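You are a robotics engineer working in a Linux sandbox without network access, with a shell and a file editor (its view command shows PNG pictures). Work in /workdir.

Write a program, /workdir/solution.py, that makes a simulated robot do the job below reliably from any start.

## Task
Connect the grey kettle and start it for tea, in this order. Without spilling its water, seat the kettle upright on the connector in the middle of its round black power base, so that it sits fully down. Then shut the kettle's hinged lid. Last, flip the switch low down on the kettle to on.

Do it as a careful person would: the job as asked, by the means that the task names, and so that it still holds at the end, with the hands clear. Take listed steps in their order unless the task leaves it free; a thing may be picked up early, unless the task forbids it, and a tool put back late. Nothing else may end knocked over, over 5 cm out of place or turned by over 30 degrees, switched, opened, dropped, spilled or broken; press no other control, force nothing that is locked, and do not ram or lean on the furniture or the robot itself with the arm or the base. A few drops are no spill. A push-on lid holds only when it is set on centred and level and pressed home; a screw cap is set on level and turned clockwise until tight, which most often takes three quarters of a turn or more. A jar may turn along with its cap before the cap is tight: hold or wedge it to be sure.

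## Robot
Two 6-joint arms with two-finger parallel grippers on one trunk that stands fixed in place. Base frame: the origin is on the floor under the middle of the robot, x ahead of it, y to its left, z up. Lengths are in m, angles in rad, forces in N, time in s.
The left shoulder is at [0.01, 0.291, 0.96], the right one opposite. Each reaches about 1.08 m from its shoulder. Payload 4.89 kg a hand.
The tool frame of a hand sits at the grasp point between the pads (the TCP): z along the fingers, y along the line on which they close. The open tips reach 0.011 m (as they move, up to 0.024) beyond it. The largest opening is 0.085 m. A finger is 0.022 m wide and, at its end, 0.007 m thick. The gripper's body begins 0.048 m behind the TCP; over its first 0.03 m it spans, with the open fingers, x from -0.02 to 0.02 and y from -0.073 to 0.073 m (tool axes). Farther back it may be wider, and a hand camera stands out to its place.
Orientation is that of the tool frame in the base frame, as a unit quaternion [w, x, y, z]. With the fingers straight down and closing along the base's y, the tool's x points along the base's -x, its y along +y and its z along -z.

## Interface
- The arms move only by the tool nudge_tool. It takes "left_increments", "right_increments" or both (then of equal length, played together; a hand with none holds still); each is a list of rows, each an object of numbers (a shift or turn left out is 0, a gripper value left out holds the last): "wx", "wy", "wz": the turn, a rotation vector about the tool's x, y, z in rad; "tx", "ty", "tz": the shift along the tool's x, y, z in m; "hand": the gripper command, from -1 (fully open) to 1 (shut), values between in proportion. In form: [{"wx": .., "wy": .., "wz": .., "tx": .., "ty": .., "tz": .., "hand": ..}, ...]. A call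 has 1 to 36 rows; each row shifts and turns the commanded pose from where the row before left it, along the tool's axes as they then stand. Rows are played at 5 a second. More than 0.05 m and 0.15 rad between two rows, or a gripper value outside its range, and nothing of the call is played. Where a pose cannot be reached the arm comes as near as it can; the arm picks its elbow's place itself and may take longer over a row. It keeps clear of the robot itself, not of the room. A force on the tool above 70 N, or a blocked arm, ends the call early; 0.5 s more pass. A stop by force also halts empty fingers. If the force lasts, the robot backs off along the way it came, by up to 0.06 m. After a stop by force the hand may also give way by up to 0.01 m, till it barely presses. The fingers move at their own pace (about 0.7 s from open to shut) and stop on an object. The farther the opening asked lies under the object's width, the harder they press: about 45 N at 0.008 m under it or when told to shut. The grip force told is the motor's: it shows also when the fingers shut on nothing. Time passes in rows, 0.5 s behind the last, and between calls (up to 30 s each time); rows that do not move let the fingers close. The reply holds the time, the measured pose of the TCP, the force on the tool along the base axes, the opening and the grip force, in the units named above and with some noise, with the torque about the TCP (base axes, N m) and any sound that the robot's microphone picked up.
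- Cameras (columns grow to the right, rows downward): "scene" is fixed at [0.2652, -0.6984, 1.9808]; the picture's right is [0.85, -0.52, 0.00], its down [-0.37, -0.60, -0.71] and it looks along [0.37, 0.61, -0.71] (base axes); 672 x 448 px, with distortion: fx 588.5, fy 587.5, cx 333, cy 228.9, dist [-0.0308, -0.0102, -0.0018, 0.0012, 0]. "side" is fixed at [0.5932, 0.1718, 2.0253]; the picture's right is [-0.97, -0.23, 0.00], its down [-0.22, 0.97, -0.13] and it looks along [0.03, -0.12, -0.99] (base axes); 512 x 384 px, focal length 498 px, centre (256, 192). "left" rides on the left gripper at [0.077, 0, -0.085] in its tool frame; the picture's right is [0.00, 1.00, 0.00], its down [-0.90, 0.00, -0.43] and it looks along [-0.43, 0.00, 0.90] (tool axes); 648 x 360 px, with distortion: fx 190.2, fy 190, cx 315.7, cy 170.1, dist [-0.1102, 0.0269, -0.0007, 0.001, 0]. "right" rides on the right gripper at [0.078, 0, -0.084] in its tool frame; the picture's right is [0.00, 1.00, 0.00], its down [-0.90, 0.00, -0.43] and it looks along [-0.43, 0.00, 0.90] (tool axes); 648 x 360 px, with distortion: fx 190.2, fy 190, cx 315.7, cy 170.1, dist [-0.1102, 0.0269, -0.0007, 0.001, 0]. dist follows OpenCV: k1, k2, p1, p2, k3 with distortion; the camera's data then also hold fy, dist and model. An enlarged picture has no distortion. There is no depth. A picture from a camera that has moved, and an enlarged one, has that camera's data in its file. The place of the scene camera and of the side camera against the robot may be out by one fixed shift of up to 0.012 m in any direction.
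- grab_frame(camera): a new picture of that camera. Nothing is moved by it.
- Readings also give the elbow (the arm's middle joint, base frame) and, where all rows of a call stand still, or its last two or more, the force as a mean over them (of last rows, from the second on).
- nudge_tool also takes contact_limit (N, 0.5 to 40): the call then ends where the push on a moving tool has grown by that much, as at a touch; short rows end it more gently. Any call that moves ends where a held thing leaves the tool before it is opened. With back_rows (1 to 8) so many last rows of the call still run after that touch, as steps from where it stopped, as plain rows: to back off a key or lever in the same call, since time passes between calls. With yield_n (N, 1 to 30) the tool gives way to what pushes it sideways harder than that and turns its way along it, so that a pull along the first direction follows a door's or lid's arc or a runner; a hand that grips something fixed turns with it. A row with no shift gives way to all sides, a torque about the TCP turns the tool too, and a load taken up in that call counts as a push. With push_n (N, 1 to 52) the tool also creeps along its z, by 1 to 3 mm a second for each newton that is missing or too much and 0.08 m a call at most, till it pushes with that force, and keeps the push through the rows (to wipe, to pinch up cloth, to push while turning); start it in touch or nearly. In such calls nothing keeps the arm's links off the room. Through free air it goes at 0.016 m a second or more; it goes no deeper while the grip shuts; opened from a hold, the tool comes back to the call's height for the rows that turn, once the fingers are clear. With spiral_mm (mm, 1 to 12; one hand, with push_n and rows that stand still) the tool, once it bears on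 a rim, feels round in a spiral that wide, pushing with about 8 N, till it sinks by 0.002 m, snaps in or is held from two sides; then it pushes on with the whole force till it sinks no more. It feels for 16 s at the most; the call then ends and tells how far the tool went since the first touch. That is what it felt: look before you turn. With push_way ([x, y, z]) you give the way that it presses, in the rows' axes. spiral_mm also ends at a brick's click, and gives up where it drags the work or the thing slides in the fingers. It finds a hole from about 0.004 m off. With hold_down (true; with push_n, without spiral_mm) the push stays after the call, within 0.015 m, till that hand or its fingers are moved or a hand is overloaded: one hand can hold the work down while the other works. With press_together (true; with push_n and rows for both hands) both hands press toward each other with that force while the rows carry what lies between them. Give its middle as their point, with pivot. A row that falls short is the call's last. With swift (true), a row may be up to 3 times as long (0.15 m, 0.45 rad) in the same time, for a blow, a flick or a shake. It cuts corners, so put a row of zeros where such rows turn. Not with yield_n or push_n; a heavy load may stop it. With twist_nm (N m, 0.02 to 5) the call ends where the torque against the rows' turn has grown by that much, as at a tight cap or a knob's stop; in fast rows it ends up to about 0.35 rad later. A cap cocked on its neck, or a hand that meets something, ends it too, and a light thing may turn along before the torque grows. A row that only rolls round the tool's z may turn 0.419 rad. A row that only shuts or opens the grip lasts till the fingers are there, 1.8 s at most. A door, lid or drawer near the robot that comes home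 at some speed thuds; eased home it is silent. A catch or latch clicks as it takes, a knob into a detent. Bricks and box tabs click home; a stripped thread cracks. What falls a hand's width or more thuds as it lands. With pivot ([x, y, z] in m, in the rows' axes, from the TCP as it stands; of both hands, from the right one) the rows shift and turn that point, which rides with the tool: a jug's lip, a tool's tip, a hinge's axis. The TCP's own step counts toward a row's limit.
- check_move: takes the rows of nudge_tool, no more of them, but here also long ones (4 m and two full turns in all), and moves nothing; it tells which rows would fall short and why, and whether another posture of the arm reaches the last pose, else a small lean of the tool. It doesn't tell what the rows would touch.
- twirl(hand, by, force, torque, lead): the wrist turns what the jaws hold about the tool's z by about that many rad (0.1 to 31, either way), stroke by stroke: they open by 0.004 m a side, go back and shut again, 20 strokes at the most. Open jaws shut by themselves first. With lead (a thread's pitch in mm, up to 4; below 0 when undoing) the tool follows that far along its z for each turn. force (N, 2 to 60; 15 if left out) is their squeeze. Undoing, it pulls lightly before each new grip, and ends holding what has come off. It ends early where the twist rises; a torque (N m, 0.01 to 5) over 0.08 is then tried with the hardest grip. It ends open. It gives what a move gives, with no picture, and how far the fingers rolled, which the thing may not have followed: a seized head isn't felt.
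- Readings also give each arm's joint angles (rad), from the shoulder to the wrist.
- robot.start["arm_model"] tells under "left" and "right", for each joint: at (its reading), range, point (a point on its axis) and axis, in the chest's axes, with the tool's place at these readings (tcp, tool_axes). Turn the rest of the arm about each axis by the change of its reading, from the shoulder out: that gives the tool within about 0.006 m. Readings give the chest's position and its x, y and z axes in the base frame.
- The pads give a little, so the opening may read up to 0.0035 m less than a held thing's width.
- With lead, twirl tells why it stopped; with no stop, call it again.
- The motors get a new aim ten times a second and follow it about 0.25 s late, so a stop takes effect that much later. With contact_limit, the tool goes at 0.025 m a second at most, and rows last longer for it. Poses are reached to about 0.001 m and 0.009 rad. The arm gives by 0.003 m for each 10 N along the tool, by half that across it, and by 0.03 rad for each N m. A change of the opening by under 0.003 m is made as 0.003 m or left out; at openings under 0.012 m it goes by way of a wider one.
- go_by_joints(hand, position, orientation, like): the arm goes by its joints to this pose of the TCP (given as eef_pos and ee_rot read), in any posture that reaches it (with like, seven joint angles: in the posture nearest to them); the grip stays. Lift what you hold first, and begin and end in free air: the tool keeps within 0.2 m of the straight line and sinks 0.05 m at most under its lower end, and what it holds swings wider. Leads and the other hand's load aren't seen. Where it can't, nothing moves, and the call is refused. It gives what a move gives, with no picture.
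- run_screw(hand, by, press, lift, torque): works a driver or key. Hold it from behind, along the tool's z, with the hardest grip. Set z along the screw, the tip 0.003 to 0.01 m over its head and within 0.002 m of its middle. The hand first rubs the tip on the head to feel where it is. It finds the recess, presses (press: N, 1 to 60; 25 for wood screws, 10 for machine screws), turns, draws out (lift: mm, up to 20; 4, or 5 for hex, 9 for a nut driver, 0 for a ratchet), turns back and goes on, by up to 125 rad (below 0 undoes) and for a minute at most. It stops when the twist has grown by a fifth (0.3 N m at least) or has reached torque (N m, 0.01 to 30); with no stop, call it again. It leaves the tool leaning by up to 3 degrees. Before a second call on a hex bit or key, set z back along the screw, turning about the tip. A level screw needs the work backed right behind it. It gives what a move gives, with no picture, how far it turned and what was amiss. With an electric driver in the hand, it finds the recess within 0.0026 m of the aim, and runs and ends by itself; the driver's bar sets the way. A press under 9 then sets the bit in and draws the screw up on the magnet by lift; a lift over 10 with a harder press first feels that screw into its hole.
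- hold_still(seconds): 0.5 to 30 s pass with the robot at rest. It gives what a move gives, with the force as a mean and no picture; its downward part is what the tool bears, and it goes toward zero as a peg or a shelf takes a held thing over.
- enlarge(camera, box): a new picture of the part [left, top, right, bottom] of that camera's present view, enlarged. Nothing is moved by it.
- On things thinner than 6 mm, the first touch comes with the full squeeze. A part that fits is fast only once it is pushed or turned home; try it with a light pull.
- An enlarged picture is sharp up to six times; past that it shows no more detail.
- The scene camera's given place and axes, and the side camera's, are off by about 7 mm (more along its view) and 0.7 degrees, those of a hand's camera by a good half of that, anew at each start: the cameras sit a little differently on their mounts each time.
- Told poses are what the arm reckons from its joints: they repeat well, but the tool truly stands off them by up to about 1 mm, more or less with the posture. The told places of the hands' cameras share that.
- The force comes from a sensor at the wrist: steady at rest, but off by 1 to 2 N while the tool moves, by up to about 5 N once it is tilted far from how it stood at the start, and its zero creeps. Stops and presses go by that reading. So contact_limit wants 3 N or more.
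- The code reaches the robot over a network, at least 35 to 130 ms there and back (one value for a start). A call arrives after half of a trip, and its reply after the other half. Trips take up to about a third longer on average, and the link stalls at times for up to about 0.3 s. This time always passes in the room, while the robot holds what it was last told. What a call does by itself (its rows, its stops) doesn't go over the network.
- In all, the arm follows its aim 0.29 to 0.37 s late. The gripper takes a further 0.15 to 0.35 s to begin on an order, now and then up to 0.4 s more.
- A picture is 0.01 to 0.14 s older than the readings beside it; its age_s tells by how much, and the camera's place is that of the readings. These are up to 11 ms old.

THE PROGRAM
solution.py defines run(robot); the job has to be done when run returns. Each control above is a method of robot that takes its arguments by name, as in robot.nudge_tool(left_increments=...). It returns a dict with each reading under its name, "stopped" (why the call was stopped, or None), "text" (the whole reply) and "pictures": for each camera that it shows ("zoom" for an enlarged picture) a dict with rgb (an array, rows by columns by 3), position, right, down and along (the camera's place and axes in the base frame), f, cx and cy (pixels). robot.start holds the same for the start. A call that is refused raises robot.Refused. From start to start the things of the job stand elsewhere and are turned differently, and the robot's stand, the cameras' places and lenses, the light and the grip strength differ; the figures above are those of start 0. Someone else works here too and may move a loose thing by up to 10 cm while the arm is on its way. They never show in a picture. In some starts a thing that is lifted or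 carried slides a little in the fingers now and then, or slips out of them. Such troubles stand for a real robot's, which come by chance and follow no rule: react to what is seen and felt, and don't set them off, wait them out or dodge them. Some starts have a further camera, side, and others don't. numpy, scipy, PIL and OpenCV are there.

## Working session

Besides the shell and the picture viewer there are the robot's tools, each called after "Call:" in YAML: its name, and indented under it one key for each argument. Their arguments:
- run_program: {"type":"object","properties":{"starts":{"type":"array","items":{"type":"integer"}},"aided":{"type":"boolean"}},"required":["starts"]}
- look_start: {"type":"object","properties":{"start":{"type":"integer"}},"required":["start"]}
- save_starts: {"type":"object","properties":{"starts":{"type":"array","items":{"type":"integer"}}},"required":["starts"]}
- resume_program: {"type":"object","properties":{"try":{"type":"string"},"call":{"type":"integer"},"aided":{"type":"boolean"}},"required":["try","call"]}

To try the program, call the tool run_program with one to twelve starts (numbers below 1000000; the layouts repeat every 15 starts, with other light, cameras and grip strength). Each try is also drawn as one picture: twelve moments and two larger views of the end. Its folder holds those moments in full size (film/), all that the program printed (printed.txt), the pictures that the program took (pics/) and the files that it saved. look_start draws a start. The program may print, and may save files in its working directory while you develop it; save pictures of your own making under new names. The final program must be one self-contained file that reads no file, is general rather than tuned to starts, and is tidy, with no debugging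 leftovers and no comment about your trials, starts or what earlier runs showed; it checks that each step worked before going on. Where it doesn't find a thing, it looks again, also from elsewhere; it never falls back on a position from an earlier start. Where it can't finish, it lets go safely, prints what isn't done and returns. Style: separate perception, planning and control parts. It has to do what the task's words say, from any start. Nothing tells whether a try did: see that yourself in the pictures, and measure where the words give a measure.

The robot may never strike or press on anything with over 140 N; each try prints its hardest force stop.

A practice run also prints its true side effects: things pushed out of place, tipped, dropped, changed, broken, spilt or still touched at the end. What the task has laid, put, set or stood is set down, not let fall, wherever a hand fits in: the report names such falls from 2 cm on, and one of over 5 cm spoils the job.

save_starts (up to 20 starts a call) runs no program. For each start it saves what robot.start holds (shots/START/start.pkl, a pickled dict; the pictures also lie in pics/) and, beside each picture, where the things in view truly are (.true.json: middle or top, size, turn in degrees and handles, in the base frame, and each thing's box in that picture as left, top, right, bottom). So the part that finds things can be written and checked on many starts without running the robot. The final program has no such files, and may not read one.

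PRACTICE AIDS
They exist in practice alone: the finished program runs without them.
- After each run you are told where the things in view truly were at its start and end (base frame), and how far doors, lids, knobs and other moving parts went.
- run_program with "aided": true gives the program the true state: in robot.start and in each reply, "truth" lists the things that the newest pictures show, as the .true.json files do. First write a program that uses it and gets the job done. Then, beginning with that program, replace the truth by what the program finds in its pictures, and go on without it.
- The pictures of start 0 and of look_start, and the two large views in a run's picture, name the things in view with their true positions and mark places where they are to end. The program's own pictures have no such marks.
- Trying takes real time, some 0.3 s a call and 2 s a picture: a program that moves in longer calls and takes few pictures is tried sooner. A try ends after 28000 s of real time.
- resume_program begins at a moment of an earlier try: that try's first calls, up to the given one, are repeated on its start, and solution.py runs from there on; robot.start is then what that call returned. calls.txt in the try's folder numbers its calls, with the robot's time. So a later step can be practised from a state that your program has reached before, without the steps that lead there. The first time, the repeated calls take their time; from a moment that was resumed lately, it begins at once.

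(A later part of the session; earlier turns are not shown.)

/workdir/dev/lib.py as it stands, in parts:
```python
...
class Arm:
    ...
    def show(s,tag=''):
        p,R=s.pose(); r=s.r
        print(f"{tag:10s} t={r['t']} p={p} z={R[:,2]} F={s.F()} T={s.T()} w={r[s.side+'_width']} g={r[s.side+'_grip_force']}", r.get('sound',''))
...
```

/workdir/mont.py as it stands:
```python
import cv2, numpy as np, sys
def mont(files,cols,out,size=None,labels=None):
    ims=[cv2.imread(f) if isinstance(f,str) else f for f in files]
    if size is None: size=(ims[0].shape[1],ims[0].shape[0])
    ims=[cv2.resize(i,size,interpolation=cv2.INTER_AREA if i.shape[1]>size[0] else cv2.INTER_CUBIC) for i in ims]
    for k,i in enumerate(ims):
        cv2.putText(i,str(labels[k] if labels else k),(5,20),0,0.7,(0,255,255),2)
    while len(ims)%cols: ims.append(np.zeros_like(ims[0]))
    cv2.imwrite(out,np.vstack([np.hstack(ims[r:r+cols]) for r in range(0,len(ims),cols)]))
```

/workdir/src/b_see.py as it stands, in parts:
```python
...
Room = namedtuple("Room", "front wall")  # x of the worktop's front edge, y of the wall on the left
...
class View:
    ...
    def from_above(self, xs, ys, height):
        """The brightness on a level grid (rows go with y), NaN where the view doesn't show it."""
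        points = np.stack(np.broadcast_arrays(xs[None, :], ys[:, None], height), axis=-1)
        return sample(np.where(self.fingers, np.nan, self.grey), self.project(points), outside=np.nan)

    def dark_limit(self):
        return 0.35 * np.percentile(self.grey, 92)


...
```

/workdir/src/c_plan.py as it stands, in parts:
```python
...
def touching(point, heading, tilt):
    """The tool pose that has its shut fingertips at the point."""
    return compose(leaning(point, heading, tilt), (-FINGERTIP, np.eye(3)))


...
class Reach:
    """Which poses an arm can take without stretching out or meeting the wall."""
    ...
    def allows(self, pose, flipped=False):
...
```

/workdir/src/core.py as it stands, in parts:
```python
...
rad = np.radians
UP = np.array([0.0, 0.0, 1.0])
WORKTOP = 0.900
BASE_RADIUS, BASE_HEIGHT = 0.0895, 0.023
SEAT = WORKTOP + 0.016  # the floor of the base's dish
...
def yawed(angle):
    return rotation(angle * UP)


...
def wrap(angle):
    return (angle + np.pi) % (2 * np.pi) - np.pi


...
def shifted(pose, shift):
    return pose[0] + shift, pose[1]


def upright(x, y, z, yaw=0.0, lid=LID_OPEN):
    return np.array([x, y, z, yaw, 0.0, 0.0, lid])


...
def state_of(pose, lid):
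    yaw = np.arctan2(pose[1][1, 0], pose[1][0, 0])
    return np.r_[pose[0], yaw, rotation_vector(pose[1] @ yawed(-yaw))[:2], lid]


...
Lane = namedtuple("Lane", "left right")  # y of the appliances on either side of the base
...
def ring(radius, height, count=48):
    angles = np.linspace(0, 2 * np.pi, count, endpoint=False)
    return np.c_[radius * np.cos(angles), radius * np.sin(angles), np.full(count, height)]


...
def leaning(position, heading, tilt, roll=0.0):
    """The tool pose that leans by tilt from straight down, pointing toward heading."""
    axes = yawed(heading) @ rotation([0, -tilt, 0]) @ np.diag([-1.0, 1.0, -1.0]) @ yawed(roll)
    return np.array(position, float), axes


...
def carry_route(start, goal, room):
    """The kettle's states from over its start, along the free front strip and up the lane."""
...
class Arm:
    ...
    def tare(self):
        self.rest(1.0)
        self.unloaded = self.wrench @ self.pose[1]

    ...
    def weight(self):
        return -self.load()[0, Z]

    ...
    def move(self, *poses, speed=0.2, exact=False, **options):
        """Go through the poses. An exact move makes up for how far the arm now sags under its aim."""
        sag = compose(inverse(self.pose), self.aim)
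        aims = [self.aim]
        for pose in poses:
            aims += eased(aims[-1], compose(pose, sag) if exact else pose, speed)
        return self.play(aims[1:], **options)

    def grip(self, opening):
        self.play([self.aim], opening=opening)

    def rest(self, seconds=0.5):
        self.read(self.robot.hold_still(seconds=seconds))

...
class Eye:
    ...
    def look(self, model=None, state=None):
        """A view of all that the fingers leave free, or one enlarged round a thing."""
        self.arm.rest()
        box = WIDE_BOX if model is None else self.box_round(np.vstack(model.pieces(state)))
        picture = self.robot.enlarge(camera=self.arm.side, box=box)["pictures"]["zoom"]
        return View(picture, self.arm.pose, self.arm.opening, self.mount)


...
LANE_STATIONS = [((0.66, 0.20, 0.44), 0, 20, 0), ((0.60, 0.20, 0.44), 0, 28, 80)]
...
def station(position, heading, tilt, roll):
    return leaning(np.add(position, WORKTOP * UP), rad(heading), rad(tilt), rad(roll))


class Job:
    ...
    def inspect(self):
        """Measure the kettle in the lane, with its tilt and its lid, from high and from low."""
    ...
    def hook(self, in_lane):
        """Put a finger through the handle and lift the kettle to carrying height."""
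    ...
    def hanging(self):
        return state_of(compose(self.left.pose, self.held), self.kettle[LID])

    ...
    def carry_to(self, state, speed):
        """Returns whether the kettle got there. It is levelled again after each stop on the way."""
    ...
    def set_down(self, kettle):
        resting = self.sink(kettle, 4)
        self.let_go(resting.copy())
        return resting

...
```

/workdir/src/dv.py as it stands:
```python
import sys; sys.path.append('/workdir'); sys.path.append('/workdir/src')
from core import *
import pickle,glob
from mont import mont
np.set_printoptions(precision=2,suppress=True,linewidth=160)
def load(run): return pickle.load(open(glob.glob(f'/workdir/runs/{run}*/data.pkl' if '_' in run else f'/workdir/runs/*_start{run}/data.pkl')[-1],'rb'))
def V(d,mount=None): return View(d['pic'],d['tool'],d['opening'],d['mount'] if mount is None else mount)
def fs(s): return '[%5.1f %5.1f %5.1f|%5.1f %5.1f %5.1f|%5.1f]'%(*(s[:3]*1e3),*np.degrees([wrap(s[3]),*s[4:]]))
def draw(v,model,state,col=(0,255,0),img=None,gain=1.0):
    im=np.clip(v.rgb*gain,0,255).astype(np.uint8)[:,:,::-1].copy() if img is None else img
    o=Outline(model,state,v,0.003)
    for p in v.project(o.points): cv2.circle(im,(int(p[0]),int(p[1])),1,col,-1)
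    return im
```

```bash
cd /workdir/src && python - <<'EOF'
from dv import *
r=Reach(np.array([0.01,0.157,0.96]),Room(0.34,0.592))
import pickle
s=pickle.load(open('/workdir/shots/7/start.pkl','rb'))
print(s['arm_model']['left']['point'][0], s['chest position'])
sh=np.array(s['chest position'])+np.array(s['arm_model']['left']['point'][0]); r=Reach(sh,Room(0.34,0.592))
for p in ([0.95,0.255,0.92],[0.93,0.36,0.925],[0.95,0.36,0.905],[0.98,0.36,0.905],[0.99,0.30,0.92],[0.9,0.35,0.905]):
    print(p,[ (h,next((t for t in range(10,80,2) if r.allows(touching(np.array(p),rad(h),rad(t)))),None)) for h in (-10,0,15,30,45)])
D=load('019_start142'); v=V(D[0],D[10]['mount'])
for i in (0,4,11):
    v=V(D[i],D[10]['mount'])
    xs,ys=np.arange(0.3,1.15,0.002),np.arange(0.0,0.6,0.002)
    t=v.from_above(xs,ys,0.92); b=t>v.dark_limit()
    j=np.argmin(abs(ys-0.42)); print(i,xs[b[j]][[0]], [round(x,3) for x in xs[1:][np.diff(b[j].astype(int))!=0]])
EOF
```

```text
[0.06, 0.42, 0.0] [0.0, -0.0, 0.9599]
[0.95, 0.255, 0.92] [(-10, 10), (0, 10), (15, 10), (30, 10), (45, 10)]
[0.93, 0.36, 0.925] [(-10, 10), (0, 10), (15, 10), (30, 10), (45, 10)]
[0.95, 0.36, 0.905] [(-10, 10), (0, 10), (15, 10), (30, 10), (45, 10)]
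[0.98, 0.36, 0.905] [(-10, 10), (0, 10), (15, 10), (30, 12), (45, 14)]
[0.99, 0.3, 0.92] [(-10, 14), (0, 14), (15, 16), (30, 18), (45, 22)]
[0.9, 0.35, 0.905] [(-10, 10), (0, 10), (15, 10), (30, 10), (45, 10)]
0 [0.66] [np.float64(0.662), np.float64(0.93), np.float64(1.082)]
4 [0.3] [np.float64(0.336), np.float64(0.658), np.float64(0.866)]
11 [0.74] [np.float64(0.74), np.float64(0.928), np.float64(1.086)]
```

```bash
cd /workdir && cat > src/x_head.py <<'EOF'

import pickle
def dev_job(robot, mount):
    S=robot.start
    S['arm_model']={'left':{'point':[[0.06,0.42,0]]},'right':{'point':[[0.06,-0.42,0]]}}
    r=robot.grab_frame(camera='left'); 
    for k in r: S[k]=r[k]
    job=Job(robot); job.eye.mount=np.array(mount)/1e3
    job.room=Room(0.34,0.592); job.reach=Reach(job.left.shoulder,job.room)
    return job
DATA=[]
def snap(job,b,tag,wide=0.05):
    class M:
        def pieces(s,st): return [st[:3]+ring(BASE_RADIUS+wide,BASE_HEIGHT,24)]
    v=job.eye.look(M(),b)
    DATA.append(dict(pic=dict(rgb=v.rgb.astype(np.uint8),position=v.told_origin,right=v.told_axes[0],down=v.told_axes[1],along=v.told_axes[2],f=v.f,cx=v.centre[0],cy=v.centre[1]),tool=v.tool,opening=job.left.opening,mount=job.eye.mount,tag=tag))
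    pickle.dump(DATA,open('data.pkl','wb'))
    return v
EOF
cat > src/x1.py <<'EOF'
def run(robot):
    job=dev_job(robot,[-1.1,2.7,1,-2.2,3.7,1.2]); arm=job.left
    b=upright(0.95,0.255,WORKTOP); c=b[:3]*[1,1,0]
    home=arm.pose
    snap(job,b,'before')
    arm.grip(0.0)
    def tip(x,y,z): return leaning(c+[x,y,z]-0.0235*leaning((0,0,0),rad(35),rad(25))[1][:,2],rad(35),rad(25))
    arm.move(tip(-0.02,0.0,1.0),tip(-0.02,0,0.94)); arm.tare()
    arm.move(tip(-0.02,0,0.930),speed=0.03)
    for y in (0.04,0.06,0.08,0.10,0.115):
        arm.move(tip(-0.02,y,0.930),speed=0.04,touch=8); arm.rest(); print(y,arm.load()[0].round(1)); snap(job,b,'y%g'%y)
    arm.move(tip(-0.02,0.115,1.0),speed=0.05); snap(job,b,'up')
    arm.move(home); snap(job,b,'after'); arm.rest(10); snap(job,b,'after10')
    arm.move(station(*LANE_STATIONS[1])); snap(job,b,'side')
EOF
cat src/core.py src/x_head.py src/x1.py > solution.py
```

```text
(no output)
```

Call:
resume_program:
  try: "019_start142"
  call: 42
  aided: true

```text
start 142: the program ran to its end; ended at 126 s after 39 calls; force stops 0; side effects: kettle base cord was pushed out of place; picture: runs/021_start142/film.png
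truly, at the start (base frame, m): kettle middle [0.475, 0.04, 0.998], turned -86.0 degrees; kettle base middle [0.95, 0.255, 0.911], turned 96.0 degrees; kettle lid middle [0.477, 0.018, 1.156], turned to 82.0 degrees (shut 0.0, open 82.0); kettle switch middle [0.38, 0.009, 0.922], turned to 0.0 degrees (shut 0.0, open 14.0)
truly, at the end (base frame, m): kettle middle [0.467, 0.044, 0.998], turned -118.0 degrees; kettle base middle [0.972, 0.296, 0.911], turned 58.0 degrees; kettle lid middle [0.457, 0.025, 1.156], turned to 81.8 degrees (shut 0.0, open 82.0); kettle switch middle [0.37, 0.068, 0.922], turned to 0.0 degrees (shut 0.0, open 14.0)
truly, parts that move: kettle lid turns from 0 (shut) to 82 (open) degrees: 82 at the start, 81.8 to 82 on the way, 81.8 at the end; kettle switch turns from 0 (shut) to 14 (open) degrees: 0 at the start, 0 to 0 on the way, 0 at the end; toaster lever slides from 0 (shut) to 76 (open) mm: -0 at the start, -0 to -0 on the way, -0 at the end; sandwich press switch turns from -7 (shut) to 7 (open) degrees: -7 at the start, -7 to -7 on the way, -7 at the end; sandwich press lid turns from 0 (shut) to 100 (open) degrees: -0 at the start, -0 to -0 on the way, -0 at the end; kitchen scale tare button slides from 0 (shut) to 2 (open) mm: -0 at the start, -0 to -0 on the way, -0 at the end; top drawer slides from 0 (shut) to 475 (open) mm: 0 at the start, 0 to 0 on the way, 0 at the end; toaster browning dial turns from 0 (shut) to 250 (open) degrees: 100 at the start, 100 to 100 on the way, 100 at the end
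0.04 [-0.  -1.  -0.6]
0.06 [-0.2 -1.7 -0.5]
0.08 [ 0.6 -1.7 -0.5]
0.1 [ 0.5 -1.7 -0.6]
0.115 [ 0.4 -1.7 -1. ]
```

```bash
cd /workdir/src && cat > t_show.py <<'EOF'
from dv import *
D=load(sys.argv[1]); cols=int(sys.argv[2]) if len(sys.argv)>2 else 4
mont([np.clip((d['pic']['rgb']/255.)**0.6*255,0,255).astype(np.uint8)[:,:,::-1].copy() for d in D],cols,'/workdir/view/show.png',size=(486,270),labels=[d['tag'] for d in D])
EOF
python t_show.py 021_start142
```

```text
(no output)
```

View /workdir/view/show.png

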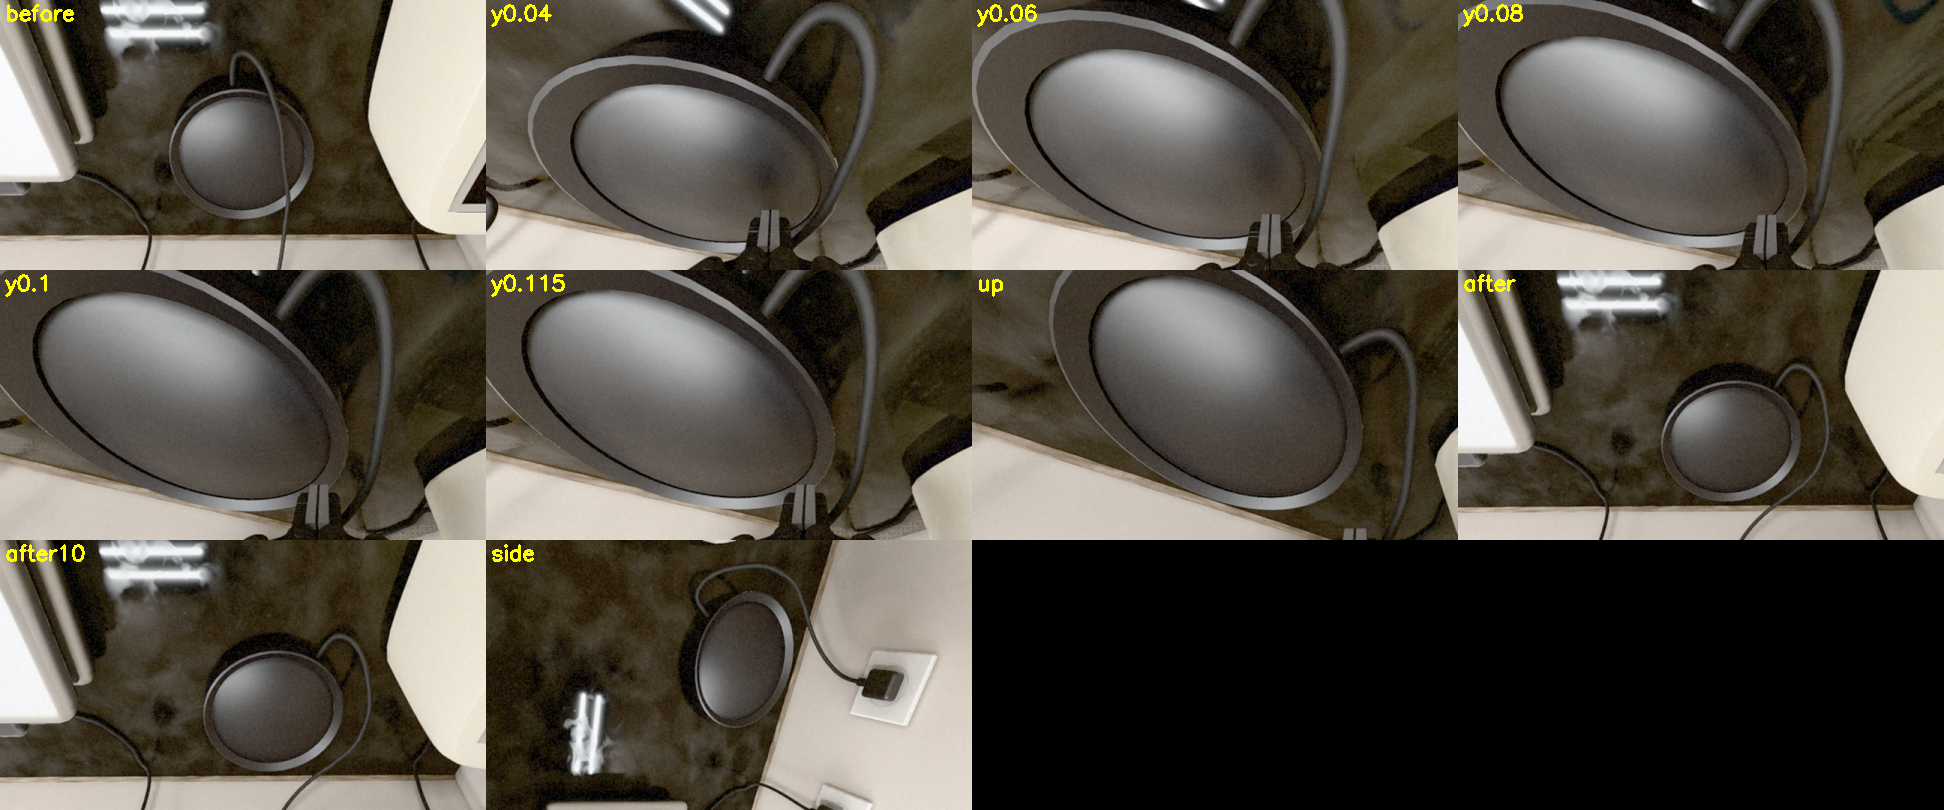

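```bash
cd /workdir && cat > src/x1.py <<'EOF'
def run(robot):
    job=dev_job(robot,[-1.1,2.7,1,-2.2,3.7,1.2]); arm=job.left
    b=upright(0.95,0.255,WORKTOP); c=b[:3]*[1,1,0]
    home=arm.pose
    snap(job,b,'before')
    arm.grip(0.0)
    def tip(x,y,z): return leaning(c+[x,y,z]-0.0235*leaning((0,0,0),rad(35),rad(25))[1][:,2],rad(35),rad(25))
    def tb():
        t=[t for t in robot.enlarge(camera='left',box=[100,5,500,300])['truth'] if t['name']=='kettle base'][0]; return t['centre'],t['yaw']
    arm.move(tip(-0.02,0.0,1.0),tip(-0.02,0,0.94)); arm.tare()
    arm.move(tip(-0.02,0,0.930),speed=0.03)
    for y in (0.04,0.05,0.06,0.07,0.08):
        arm.move(tip(-0.02,y,0.930),speed=0.04,touch=8); arm.rest(); print(y,arm.load()[0].round(1),tb())
    arm.move(tip(-0.02,0.06,0.93),tip(-0.02,0.06,1.0),speed=0.05); snap(job,b,'up')
    arm.move(home); snap(job,b,'after')
    arm.move(station(*LANE_STATIONS[1])); snap(job,b,'side')
EOF
cat src/core.py src/x_head.py src/x1.py > solution.py
```

```text
(no output)
```

Call:
resume_program:
  try: "019_start142"
  call: 42
  aided: true

```text
start 142: the program ran to its end; ended at 108 s after 31 calls; force stops 0; side effects: none; picture: runs/022_start142/film.png
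truly, at the start (base frame, m): kettle middle [0.475, 0.04, 0.998], turned -86.0 degrees; kettle base middle [0.95, 0.255, 0.911], turned 96.0 degrees; kettle lid middle [0.477, 0.018, 1.156], turned to 82.0 degrees (shut 0.0, open 82.0); kettle switch middle [0.38, 0.009, 0.922], turned to 0.0 degrees (shut 0.0, open 14.0)
truly, at the end (base frame, m): kettle middle [0.467, 0.044, 0.998], turned -118.0 degrees; kettle base middle [0.954, 0.262, 0.911], turned 89.0 degrees; kettle lid middle [0.457, 0.025, 1.156], turned to 81.8 degrees (shut 0.0, open 82.0); kettle switch middle [0.37, 0.068, 0.922], turned to 0.0 degrees (shut 0.0, open 14.0)
truly, parts that move: kettle lid turns from 0 (shut) to 82 (open) degrees: 82 at the start, 81.8 to 82 on the way, 81.8 at the end; kettle switch turns from 0 (shut) to 14 (open) degrees: 0 at the start, 0 to 0 on the way, 0 at the end; toaster lever slides from 0 (shut) to 76 (open) mm: -0 at the start, -0 to -0 on the way, -0 at the end; toaster browning dial turns from 0 (shut) to 250 (open) degrees: 100 at the start, 100 to 100 on the way, 100 at the end; sandwich press lid turns from 0 (shut) to 100 (open) degrees: -0 at the start, -0 to -0 on the way, -0 at the end
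0.04 [ 0.1 -1.1 -0.4] ([0.95, 0.255, 0.911], 96.0)
0.05 [-0.2 -1.1 -0.8] ([0.95, 0.255, 0.911], 96.0)
0.06 [-0.1 -1.7 -0. ] ([0.95, 0.255, 0.911], 96.0)
0.07 [ 0.2 -1.8 -0.1] ([0.952, 0.258, 0.911], 93.0)
0.08 [ 0.9 -1.8 -0.3] ([0.954, 0.262, 0.911], 89.0)
```

```bash
cd /workdir/src && python t_show.py 022_start142
```

```text
(no output)
```

View /workdir/view/show.png

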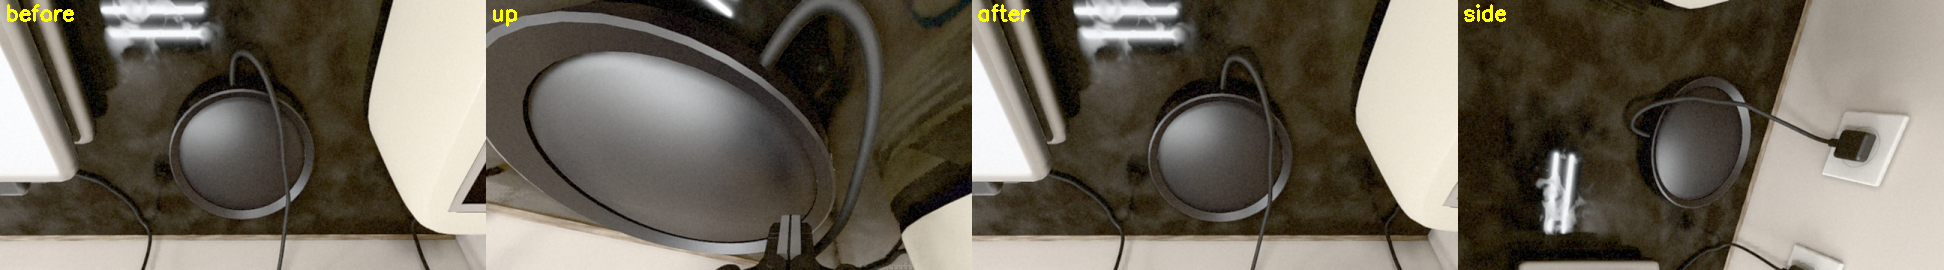

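```bash
cd /workdir && cat >> src/x_head.py <<'EOF'
def truth(robot):
    TT={t['name']:t for t in robot.enlarge(camera='left',box=[100,100,200,200])['truth']}
    TT.update({t['name']:t for t in robot.enlarge(camera='scene',box=[100,100,200,200])['truth']})
    A=[[0.0315,0,0.098],[0.1248,0,0.113]];B=[TT['kettle']['centre'],TT['kettle']['handles'][0]]
    if 'kettle lid' in TT: A.append([0.0615,0,0.199]);B.append(TT['kettle lid']['pivot'])
    if 'kettle switch' in TT: A.append([0.036,-0.0624,0.022]);B.append(TT['kettle switch']['pivot'])
    A=np.array(A);B=np.array(B)
    R=yawed(rad(TT['kettle']['yaw'])) if len(A)<3 else Rotation.align_vectors(B-B.mean(0),A-A.mean(0))[0].as_matrix()
    b=TT.get('kettle base',{})
    return state_of((B.mean(0)-R@A.mean(0),R),rad(82)),(b.get('centre',[0,0])[:2],b.get('yaw'))
def fs(s): return 'None' if s is None else '[%.1f %.1f %.1f|%.1f %.1f %.1f]'%(*(s[:3]*1e3),*np.degrees([wrap(s[3]),*s[4:6]]))
def report(job,robot,tag):
    job.left.rest(); k,b=truth(robot); h=job.hanging()
    print(tag,fs(h),'true-blind',fs(k-h),'F',job.left.load()[0].round(1),b)
EOF
cat > src/x2.py <<'EOF'
def run(robot):
    job=dev_job(robot,[-1.1,2.7,1,-2.2,3.7,1.2]); arm=job.left
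    job.kettle=upright(0.4822,0.0727,0.9,rad(-118.1)); job.base=b=upright(0.9478,0.2552,WORKTOP); job.lane=Lane(0.397,0.081)
    yaw=rad(-128); s=0.04
    job.hook(in_lane=False)
    goal=upright(b[X],b[Y]-s,SEAT,yaw)
    route=carry_route(job.kettle,goal,job.room)
    for r in route: job.carry_to(r,0.05); report(job,robot,'route')
    job.carry_to(upright(b[X],b[Y]-s,0.927,yaw),0.02); report(job,robot,'low')
    for d in (-0.03,-0.02,-0.01,0,0.006):
        job.carry_to(upright(b[X],b[Y]+d,0.927,yaw),0.02); report(job,robot,'y%g'%d)
    for i in range(8):
        arm.move(shifted(arm.aim,-0.002*UP)); report(job,robot,'sink')
        if arm.weight()<4: break
    job.kettle=job.set_down(job.hanging()); k,bb=truth(robot); print(fs(k),bb)
    job.inspect(); print(fs(job.kettle)); snap(job,b,'end')
EOF
cat src/core.py src/x_head.py src/x2.py > solution.py
```

```text
(no output)
```

Call:
resume_program:
  try: "019_start142"
  call: 42
  aided: true

```text
start 142: the program crashed; ended at 153 s after 39 calls; force stops 0; side effects: none; picture: runs/023_start142/film.png
truly, at the start (base frame, m): kettle middle [0.475, 0.04, 0.998], turned -86.0 degrees; kettle base middle [0.95, 0.255, 0.911], turned 96.0 degrees; kettle lid middle [0.477, 0.018, 1.156], turned to 82.0 degrees (shut 0.0, open 82.0); kettle switch middle [0.38, 0.009, 0.922], turned to 0.0 degrees (shut 0.0, open 14.0)
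truly, at the end (base frame, m): kettle middle [0.954, 0.15, 1.02], turned -148.0 degrees; kettle base middle [0.95, 0.255, 0.912], turned 96.0 degrees; kettle lid middle [0.937, 0.125, 1.177], turned to 81.9 degrees (shut 0.0, open 82.0); kettle switch middle [0.881, 0.226, 0.951], turned to 0.0 degrees (shut 0.0, open 14.0); sandwich press lid middle [0.793, -0.06, 0.993], turned to -0.0 degrees (shut 0.0, open 100.0); sandwich press middle [0.816, -0.06, 0.934], turned -90.0 degrees
truly, parts that move: kettle lid turns from 0 (shut) to 82 (open) degrees: 82 at the start, 81.7 to 82 on the way, 81.9 at the end; kettle switch turns from 0 (shut) to 14 (open) degrees: 0 at the start, 0 to 0 on the way, 0 at the end; toaster lever slides from 0 (shut) to 76 (open) mm: -0 at the start, -0 to -0 on the way, -0 at the end; toaster browning dial turns from 0 (shut) to 250 (open) degrees: 100 at the start, 100 to 100 on the way, 100 at the end; sandwich press lid turns from 0 (shut) to 100 (open) degrees: -0 at the start, -0 to -0 on the way, -0 at the end; sandwich press switch turns from -7 (shut) to 7 (open) degrees: -7 at the start, -7 to -7 on the way, -7 at the end; top drawer slides from 0 (shut) to 475 (open) mm: 0 at the start, 0 to 0 on the way, 0 at the end; kitchen scale tare button slides from 0 (shut) to 2 (open) mm: -0 at the start, -0 to -0 on the way, -0 at the end
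route [483.0 73.7 939.9|-118.1 0.0 -0.2] true-blind [-2.1 -2.5 -0.6|0.0 -0.4 1.1] F [  0.8   0.1 -12.9] ([0.95, 0.255], 96.0)
route [482.5 215.1 939.7|-110.0 -0.0 -0.3] true-blind [-1.8 -2.4 -0.4|0.4 -0.6 0.8] F [  0.8   0.6 -13.5] ([0.95, 0.255], 96.0)
route [631.0 214.1 938.2|-128.0 -0.1 0.4] true-blind [6.7 -16.7 -4.0|-8.8 -0.5 4.8] F [  0.8  -0.4 -12.5] ([0.95, 0.255], 96.0)
route [948.5 216.1 940.4|-128.1 0.1 -0.4] true-blind [12.3 -22.6 -4.0|-14.0 1.3 6.3] F [  0.7  -0.2 -12.7] ([0.95, 0.255], 96.0)
low [945.1 214.1 927.3|-127.8 -0.4 0.8] true-blind [33.2 -35.8 -3.2|-27.3 6.4 2.8] F [ 0.2 -0.7 -4.2] ([0.95, 0.255], 96.0)
Traceback (most recent call last):
  File "solution.py", line 1206, in run
    job.carry_to(upright(b[X],b[Y]+d,0.927,yaw),0.02); report(job,robot,'y%g'%d)
    ~~~~~~~~~~~~^^^^^^^^^^^^^^^^^^^^^^^^^^^^^^^^^^^^^
  File "solution.py", line 994, in carry_to
    self.check_hold()
    ~~~~~~~~~~~~~~~^^
  File "solution.py", line 982, in check_hold
    raise Setback("the kettle is not on the hand")
<run_path>.Setback: the kettle is not on the hand
```

```bash
cd /workdir && cat runs/023_start142/calls.txt | tail -45 | tr '\n' ';'; ls runs/023_start142/film runs/023_start142/pics
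```

```text
37 64.8 s enlarge;38 68.2 s nudge_tool;39 69.3 s hold_still;40 69.4 s enlarge;41 70.6 s hold_still;42 70.7 s enlarge;43 70.8 s grab_frame;44 74.4 s nudge_tool;45 78.5 s go_by_joints;46 79.5 s nudge_tool;47 83.9 s nudge_tool;48 85.0 s hold_still;49 85.1 s enlarge;50 88.7 s nudge_tool;51 91.2 s nudge_tool;52 92.8 s hold_still;53 95.0 s nudge_tool;54 97.8 s nudge_tool;55 98.9 s hold_still;56 100.3 s nudge_tool;57 101.4 s hold_still;58 101.5 s enlarge;59 101.6 s enlarge;60 108.0 s nudge_tool;61 109.2 s hold_still;62 109.3 s enlarge;63 109.4 s enlarge;64 115.7 s nudge_tool;65 116.8 s hold_still;66 116.9 s enlarge;67 117.0 s enlarge;68 131.3 s nudge_tool;69 132.4 s hold_still;70 132.6 s enlarge;71 132.7 s enlarge;72 135.8 s nudge_tool;73 136.9 s hold_still;74 137.0 s enlarge;75 137.2 s enlarge;76 137.8 s nudge_tool;77 139.2 s nudge_tool;78 140.3 s hold_still;79 144.0 s nudge_tool;80 150.3 s nudge_tool;81 153.2 s nudge_tool;runs/023_start142/film:
00_71s.png
01_79s.png
02_84s.png
03_91s.png
04_98s.png
05_108s.png
06_108s.png
07_116s.png
08_131s.png
09_139s.png
10_150s.png
11_153s.png

runs/023_start142/pics:
056_zoom.json
056_zoom.png
057_left.json
057_left.png
065_zoom.json
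065_zoom.png
076_zoom.json
076_zoom.png
077_zoom.json
077_zoom.png
081_zoom.json
081_zoom.png
082_zoom.json
082_zoom.png
086_zoom.json
086_zoom.png
087_zoom.json
087_zoom.png
091_zoom.json
091_zoom.png
092_zoom.json
092_zoom.png
095_zoom.json
095_zoom.png
096_zoom.json
096_zoom.png
```

View /workdir/runs/023_start142/film.png

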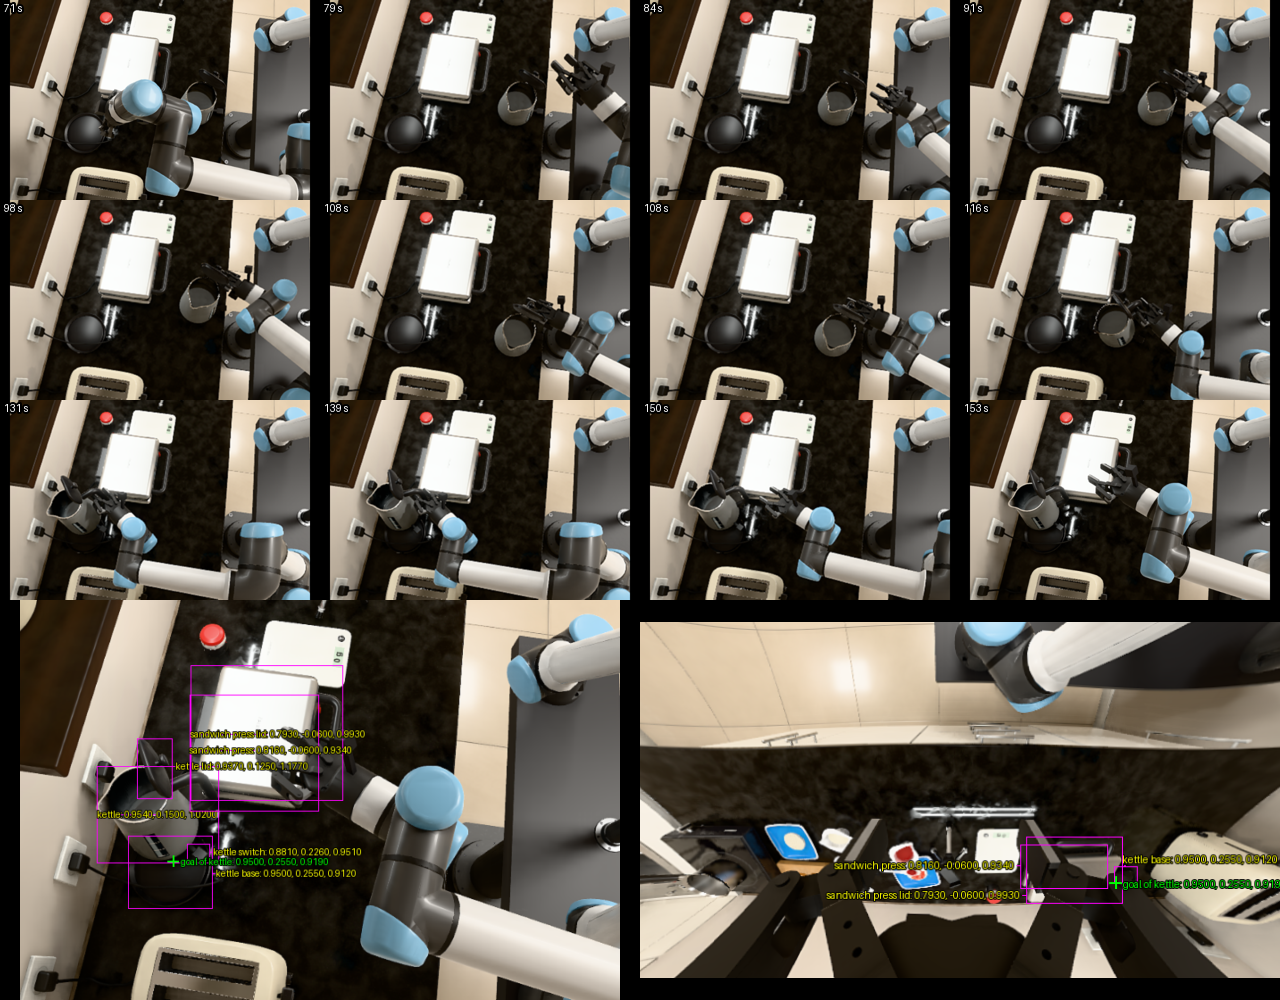

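```bash
cd /workdir && for r in runs/01[5-9]_*; do echo $r; grep blind $r/log.txt | head -8 | sed 's/|82.0\]//; s/ \+/ /g' | cut -c1-150; done 2>/dev/null | tail -90
```

```text
153.9 blind [577.5 188.5 935.2|-114.2 -0.5 -0.9 err[5.1 -1.5 -0.3|-1.6 0.0 -1.3|0.2] #20
165.2 blind [573.0 -22.2 932.9|-143.8 1.2 0.8 err[-1.3 5.0 0.7|1.9 0.6 -0.7|0.2] #21
runs/016_start136
115.5 blind [487.7 80.5 941.1|-125.4 -1.4 0.7 err[3.3 0.1 0.5|-0.8 0.0 -0.6|0.2] #14
119.7 blind [473.4 82.7 939.2|-125.4 -0.4 0.3 err[3.8 0.1 0.7|-1.0 -0.1 -0.6|0.2] #15
128.6 blind [472.4 231.4 940.2|-108.1 0.4 0.2 err[2.3 2.4 1.3|-0.4 0.5 -0.6|0.2] #16
136.7 blind [624.5 230.0 938.9|-128.1 -0.2 0.2 err[3.2 0.7 0.7|-0.6 0.2 -0.7|0.2] #17
155.8 blind [987.5 230.4 940.1|-128.2 0.2 -0.1 err[3.3 0.1 1.0|-0.5 0.1 -0.6|0.2] #18
160.1 blind [983.8 231.6 929.0|-127.6 -0.1 0.1 err[3.4 0.1 0.5|-0.9 0.2 -0.6|0.2] #19
164.1 blind [985.3 230.6 929.0|-128.1 0.1 0.1 err[3.2 0.7 1.0|-0.9 0.3 -0.5|0.2] #20
runs/016_start137
108.1 blind [534.9 169.3 941.3|-107.7 -1.4 0.4 err[3.9 0.0 1.1|-1.1 0.3 -0.5|0.2] #14
112.5 blind [520.2 173.4 939.7|-107.6 0.1 0.2 err[4.0 0.8 1.1|-0.3 0.4 -0.8|0.2] #15
117.2 blind [519.0 189.3 939.6|-113.7 -0.3 0.2 err[4.0 -0.3 0.9|-0.8 -0.0 -0.7|0.2] #16
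125.4 blind [670.2 189.4 940.4|-140.3 0.0 -0.2 err[3.0 -1.6 0.6|-0.8 0.0 -0.4|0.2] #17
139.2 blind [925.0 188.4 938.8|-140.3 0.0 -0.2 err[2.6 -0.9 1.1|-0.2 -0.1 -0.7|0.2] #18
143.7 blind [923.9 190.3 928.8|-139.8 0.0 0.3 err[0.7 1.3 1.3|0.5 0.4 -0.2|0.2] #19
151.7 blind [925.3 190.0 939.4|-139.9 -0.2 0.1 err[1.9 -0.1 0.7|0.0 -0.0 -0.4|0.1] #20
165.6 blind [671.0 189.6 931.8|-139.9 0.1 -0.1 err[3.4 -1.3 0.9|-0.5 -0.1 -0.7|0.1] #21
runs/016_start138
106.9 blind [482.5 142.8 943.1|-111.8 -0.4 0.1 err[1.1 -0.7 -0.7|0.4 -0.4 -0.1|0.2] #14
111.2 blind [466.6 144.2 940.2|-111.9 0.1 0.0 err[1.4 -0.8 -0.3|0.2 -0.4 -0.3|0.2] #15
117.6 blind [466.6 211.5 939.5|-111.0 -0.2 0.1 err[1.5 0.0 -0.4|0.6 -0.3 -0.3|0.2] #16
125.5 blind [618.1 212.0 940.8|-137.1 -0.1 0.1 err[2.5 -1.9 0.2|-0.1 -0.4 -0.3|0.2] #17
135.1 blind [766.8 211.4 940.2|-137.2 0.1 -0.3 err[2.0 -2.2 -0.5|0.0 -0.4 -0.1|0.2] #18
139.6 blind [765.5 212.8 928.8|-136.6 0.1 0.4 err[2.4 -2.5 -0.1|-0.0 -0.6 -0.4|0.2] #19
143.7 blind [767.5 211.4 929.4|-137.2 0.0 -0.2 err[2.7 -3.0 -0.1|-0.3 -0.6 -0.3|0.2] #20
runs/016_start139
100.5 blind [480.1 165.1 940.5|-106.2 -1.8 0.5 err[3.9 1.1 1.2|-0.9 0.6 -0.3|0.2] #14
104.7 blind [464.7 170.3 940.3|-105.5 -0.2 -0.1 err[5.2 1.0 1.3|-0.6 0.5 -0.8|0.2] #15
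110.6 blind [465.3 228.4 940.2|-108.3 0.1 0.1 err[4.2 1.0 1.5|-0.8 0.4 -0.7|0.2] #16
118.9 blind [615.3 229.4 939.8|-124.9 0.1 0.1 err[4.4 -0.0 1.4|-0.5 0.3 -0.8|0.2] #17
135.2 blind [934.6 231.8 940.0|-124.9 0.1 0.1 err[4.1 0.9 2.0|-0.2 0.6 -0.7|0.2] #18
139.6 blind [936.9 228.6 929.2|-125.3 -0.3 -0.5 err[6.3 -0.8 2.0|-1.2 0.2 -1.2|0.2] #19
143.5 blind [933.6 229.6 928.7|-125.0 0.2 0.3 err[4.4 0.8 2.0|-0.5 0.4 -0.8|0.2] #20
runs/016_start140
105.5 blind [458.1 42.5 941.5|-131.6 -1.2 0.8 err[3.9 -1.8 0.2|-0.9 -0.2 -0.6|0.2] #14
109.8 blind [443.2 44.8 939.3|-131.6 -0.3 0.3 err[3.9 -1.4 0.8|-0.8 0.0 -0.8|0.2] #15
123.0 blind [444.0 304.3 939.1|-100.6 0.1 0.2 err[3.6 1.0 0.3|-0.6 0.5 -0.5|0.2] #16
130.8 blind [595.0 303.7 940.2|-123.6 -0.3 -0.3 err[5.2 -2.7 0.5|-1.7 0.0 -0.8|0.2] #17
145.4 blind [868.3 304.9 939.7|-123.8 -0.0 0.1 err[3.8 -1.1 2.0|-0.6 0.1 -0.9|0.2] #18
150.1 blind [868.7 304.2 929.1|-123.8 -0.0 0.1 err[4.2 -1.8 1.3|-0.8 0.1 -0.8|0.2] #19
runs/017_start135
runs/018_start137
runs/019_start135
100.5 blind [586.8 -23.4 945.0|-137.6 0.1 -0.0 err[1.0 0.5 1.1|-1.0 0.4 -0.9|0.2] w13.8 0.0512 [-59. -85. -6.]
103.2 blind [581.3 -23.7 940.7|-137.6 0.1 -0.0 err[1.9 1.3 1.4|-0.8 0.4 -1.3|0.2] w13.8 0.0512 [-56. -88. -5.]
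113.6 blind [580.8 190.9 940.9|-114.2 0.3 0.1 err[-9.2 13.8 5.3|6.3 2.6 -4.5|0.2] w13.8 0.0538 [-52. -89. 9.]
120.0 blind [729.9 188.3 939.3|-142.4 -0.3 -0.2 err[-5.4 17.6 3.6|8.9 -1.3 -4.6|0.2] w13.8 0.0515 [-58. -82. 13.]
132.8 blind [973.3 189.6 940.1|-143.0 -0.1 -0.1 err[-5.1 17.3 3.8|8.8 -1.3 -4.7|0.2] w13.5 0.0515 [-55. -85. 16.]
135.8 blind [974.0 189.6 931.0|-143.4 0.3 -0.3 err[-6.5 20.4 3.4|9.6 -1.0 -4.4|0.3] w9.7 0.0515 [-63. -83. 7.]
147.3 blind [977.4 184.4 929.0|-143.2 0.2 0.0 err[4.4 -2.8 1.3|-5.4 -0.5 -1.7|0.2] w14.4 0.0509 [-40. -80. -0.]
runs/019_start137
108.6 blind [532.5 167.7 938.9|-102.4 -1.8 0.2 err[2.5 1.7 1.1|-1.2 0.9 -0.9|0.2] w14.7 0.0512 [-55. -77. -13.]
111.1 blind [532.7 173.3 939.3|-102.4 -0.2 0.1 err[1.8 1.4 1.2|-1.2 1.0 -0.5|0.2] w14.4 0.0512 [-59. -78. -9.]
114.6 blind [534.4 194.3 947.4|-113.9 2.1 -0.7 err[2.2 1.4 1.4|-0.9 0.9 -1.0|0.2] w15.3 0.0508 [-61. -71. -18.]
121.0 blind [684.7 189.5 940.4|-143.1 -0.1 -0.3 err[2.3 -0.2 1.2|-1.1 0.2 -1.0|0.2] w17.3 0.0508 [-53. -64. -35.]
132.8 blind [925.2 189.2 940.0|-142.8 0.0 0.1 err[4.9 9.0 4.2|1.9 1.5 -4.3|0.3] w17.4 0.0533 [-53. -61. -32.]
135.8 blind [925.1 189.9 929.2|-143.3 0.0 -0.0 err[4.6 8.7 4.2|1.7 1.5 -4.3|0.3] w16.8 0.0533 [-52. -64. -27.]
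runs/019_start142
 99.0 blind [481.1 73.4 946.6|-118.0 0.6 -0.5 err[2.2 2.5 1.0|-0.6 0.7 -0.9|0.2] w13.7 0.0511 [-60. -86. -6.]
101.7 blind [481.5 73.2 939.9|-118.0 0.0 0.1 err[2.0 2.0 0.6|-0.6 0.4 -1.0|0.2] w13.5 0.0511 [-57. -87. -4.]
110.8 blind [482.8 254.8 940.4|-104.0 -0.1 -0.2 err[2.1 1.9 0.6|-1.1 0.8 -0.8|0.2] w13.8 0.0511 [-56. -86. -8.]
117.5 blind [630.8 256.1 939.4|-123.8 0.3 0.4 err[-1.2 3.2 0.1|0.0 0.7 -0.4|0.2] w13.1 0.0511 [-63. -89. 1.]
132.1 blind [948.9 253.2 938.9|-124.3 -0.3 -0.2 err[11.0 -4.6 0.2|-3.7 -0.9 -2.6|0.2] w12.0 0.0511 [-72. -86. -0.]
137.6 blind [947.9 255.8 928.7|-124.1 0.1 -0.1 err[-0.1 3.0 0.6|-0.4 0.8 -0.2|0.1] w11.6 0.0515 [-47. -78. 1.]
146.5 blind [953.2 250.8 928.0|-124.0 -0.2 0.3 err[7.8 -3.3 0.1|-3.8 -0.4 -1.0|0.2] w11.2 0.0508 [-60. -83. -1.]
runs/019_start143
101.8 blind [577.9 -62.3 944.4|-144.6 -0.0 0.1 err[0.3 0.4 0.3|-1.1 0.1 -0.7|0.2] w14.0 0.0513 [-61. -78. -9.]
104.3 blind [577.1 -62.7 940.1|-144.5 0.2 -0.0 err[1.5 1.0 0.9|-1.1 0.3 -1.0|0.2] w13.3 0.0513 [-64. -85. -1.]
117.3 blind [577.5 243.8 939.8|-106.1 -0.2 -0.3 err[1.9 1.2 0.6|-1.3 0.7 -0.9|0.2] w12.8 0.0509 [ -60. -103. 2.]
124.0 blind [725.5 244.5 939.8|-124.5 0.2 0.1 err[-1.2 1.9 0.2|-0.5 0.6 -0.4|0.2] w13.7 0.0509 [-61. -91. -4.]
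137.1 blind [1002.7 243.1 939.7|-125.2 -0.1 0.0 err[0.3 1.2 0.7|-0.6 0.4 -0.8|0.2] w13.5 0.0509 [-57. -91. -5.]
140.0 blind [1002.8 243.6 928.7|-125.2 -0.1 0.0 err[0.2 1.5 0.3|-0.7 0.4 -0.6|0.2] w13.4 0.0509 [-59. -94. -5.]
runs/019_start144
112.5 blind [491.3 113.3 945.6|-114.1 -0.1 0.0 err[0.9 -0.2 0.8|-1.0 0.5 -0.8|0.2] w13.8 0.0513 [-64. -79. -7.]
115.0 blind [485.7 115.9 940.6|-114.1 0.3 -0.1 err[1.6 -0.3 0.8|-0.9 0.4 -1.1|0.2] w13.7 0.0513 [-64. -77. -7.]
122.6 blind [484.8 258.7 940.1|-103.0 -0.0 -0.1 err[1.4 -0.3 0.8|-1.1 0.6 -0.7|0.2] w13.4 0.0508 [-70. -76. -6.]
129.1 blind [635.7 258.7 939.7|-124.0 0.0 0.1 err[0.2 0.8 1.0|-0.2 0.6 -1.0|0.2] w13.1 0.0508 [-65. -86. -2.]
139.3 blind [838.1 260.3 939.8|-124.0 0.0 0.1 err[0.6 -0.2 1.3|-0.7 0.6 -0.9|0.2] w13.6 0.0508 [-61. -85. -7.]
142.2 blind [838.4 260.0 929.3|-124.0 0.0 0.1 err[0.7 0.3 1.1|-0.8 0.5 -0.8|0.2] w12.8 0.0508 [-63. -90. 1.]
runs/019_start145
107.6 blind [538.6 74.7 946.1|-121.2 0.2 -0.1 err[2.3 0.8 1.6|-1.3 0.8 -1.1|0.2] w13.8 0.0515 [-61. -82. -9.]
110.0 blind [533.0 75.0 940.0|-121.2 0.2 -0.1 err[2.3 0.7 1.4|-1.1 0.7 -1.1|0.2] w12.9 0.0515 [-60. -93. 0.]
117.4 blind [531.4 217.2 939.2|-110.0 -0.1 0.5 err[1.1 1.7 1.7|-1.1 1.1 -0.6|0.2] w13.8 0.0515 [-63. -80. -8.]
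123.8 blind [683.4 217.8 939.7|-132.7 -0.3 -0.2 err[2.3 1.0 2.0|-0.8 0.8 -1.3|0.2] w13.0 0.0515 [-62. -91. -3.]
137.1 blind [967.6 218.6 941.1|-133.0 -0.0 -0.2 err[8.2 -4.3 1.5|-3.5 -0.2 -2.2|0.2] w12.8 0.0515 [-67. -86. -8.]
139.9 blind [967.8 218.2 929.6|-133.0 0.2 -0.0 err[3.7 -1.8 1.4|-1.8 0.2 -1.5|0.2] w11.0 0.0515 [-60. -83. 7.]
149.1 blind [972.8 212.3 929.2|-133.0 -0.2 -0.0 err[6.9 -3.8 0.9|-2.8 -0.4 -2.0|0.2] w12.5 0.0508 [-62. -89. -2.]
159.2 blind [962.5 222.6 929.2|-132.9 0.0 0.1 err[0.2 1.1 1.0|-0.7 0.5 -0.7|0.2] w12.3 0.0508 [-58. -91. 1.]
```

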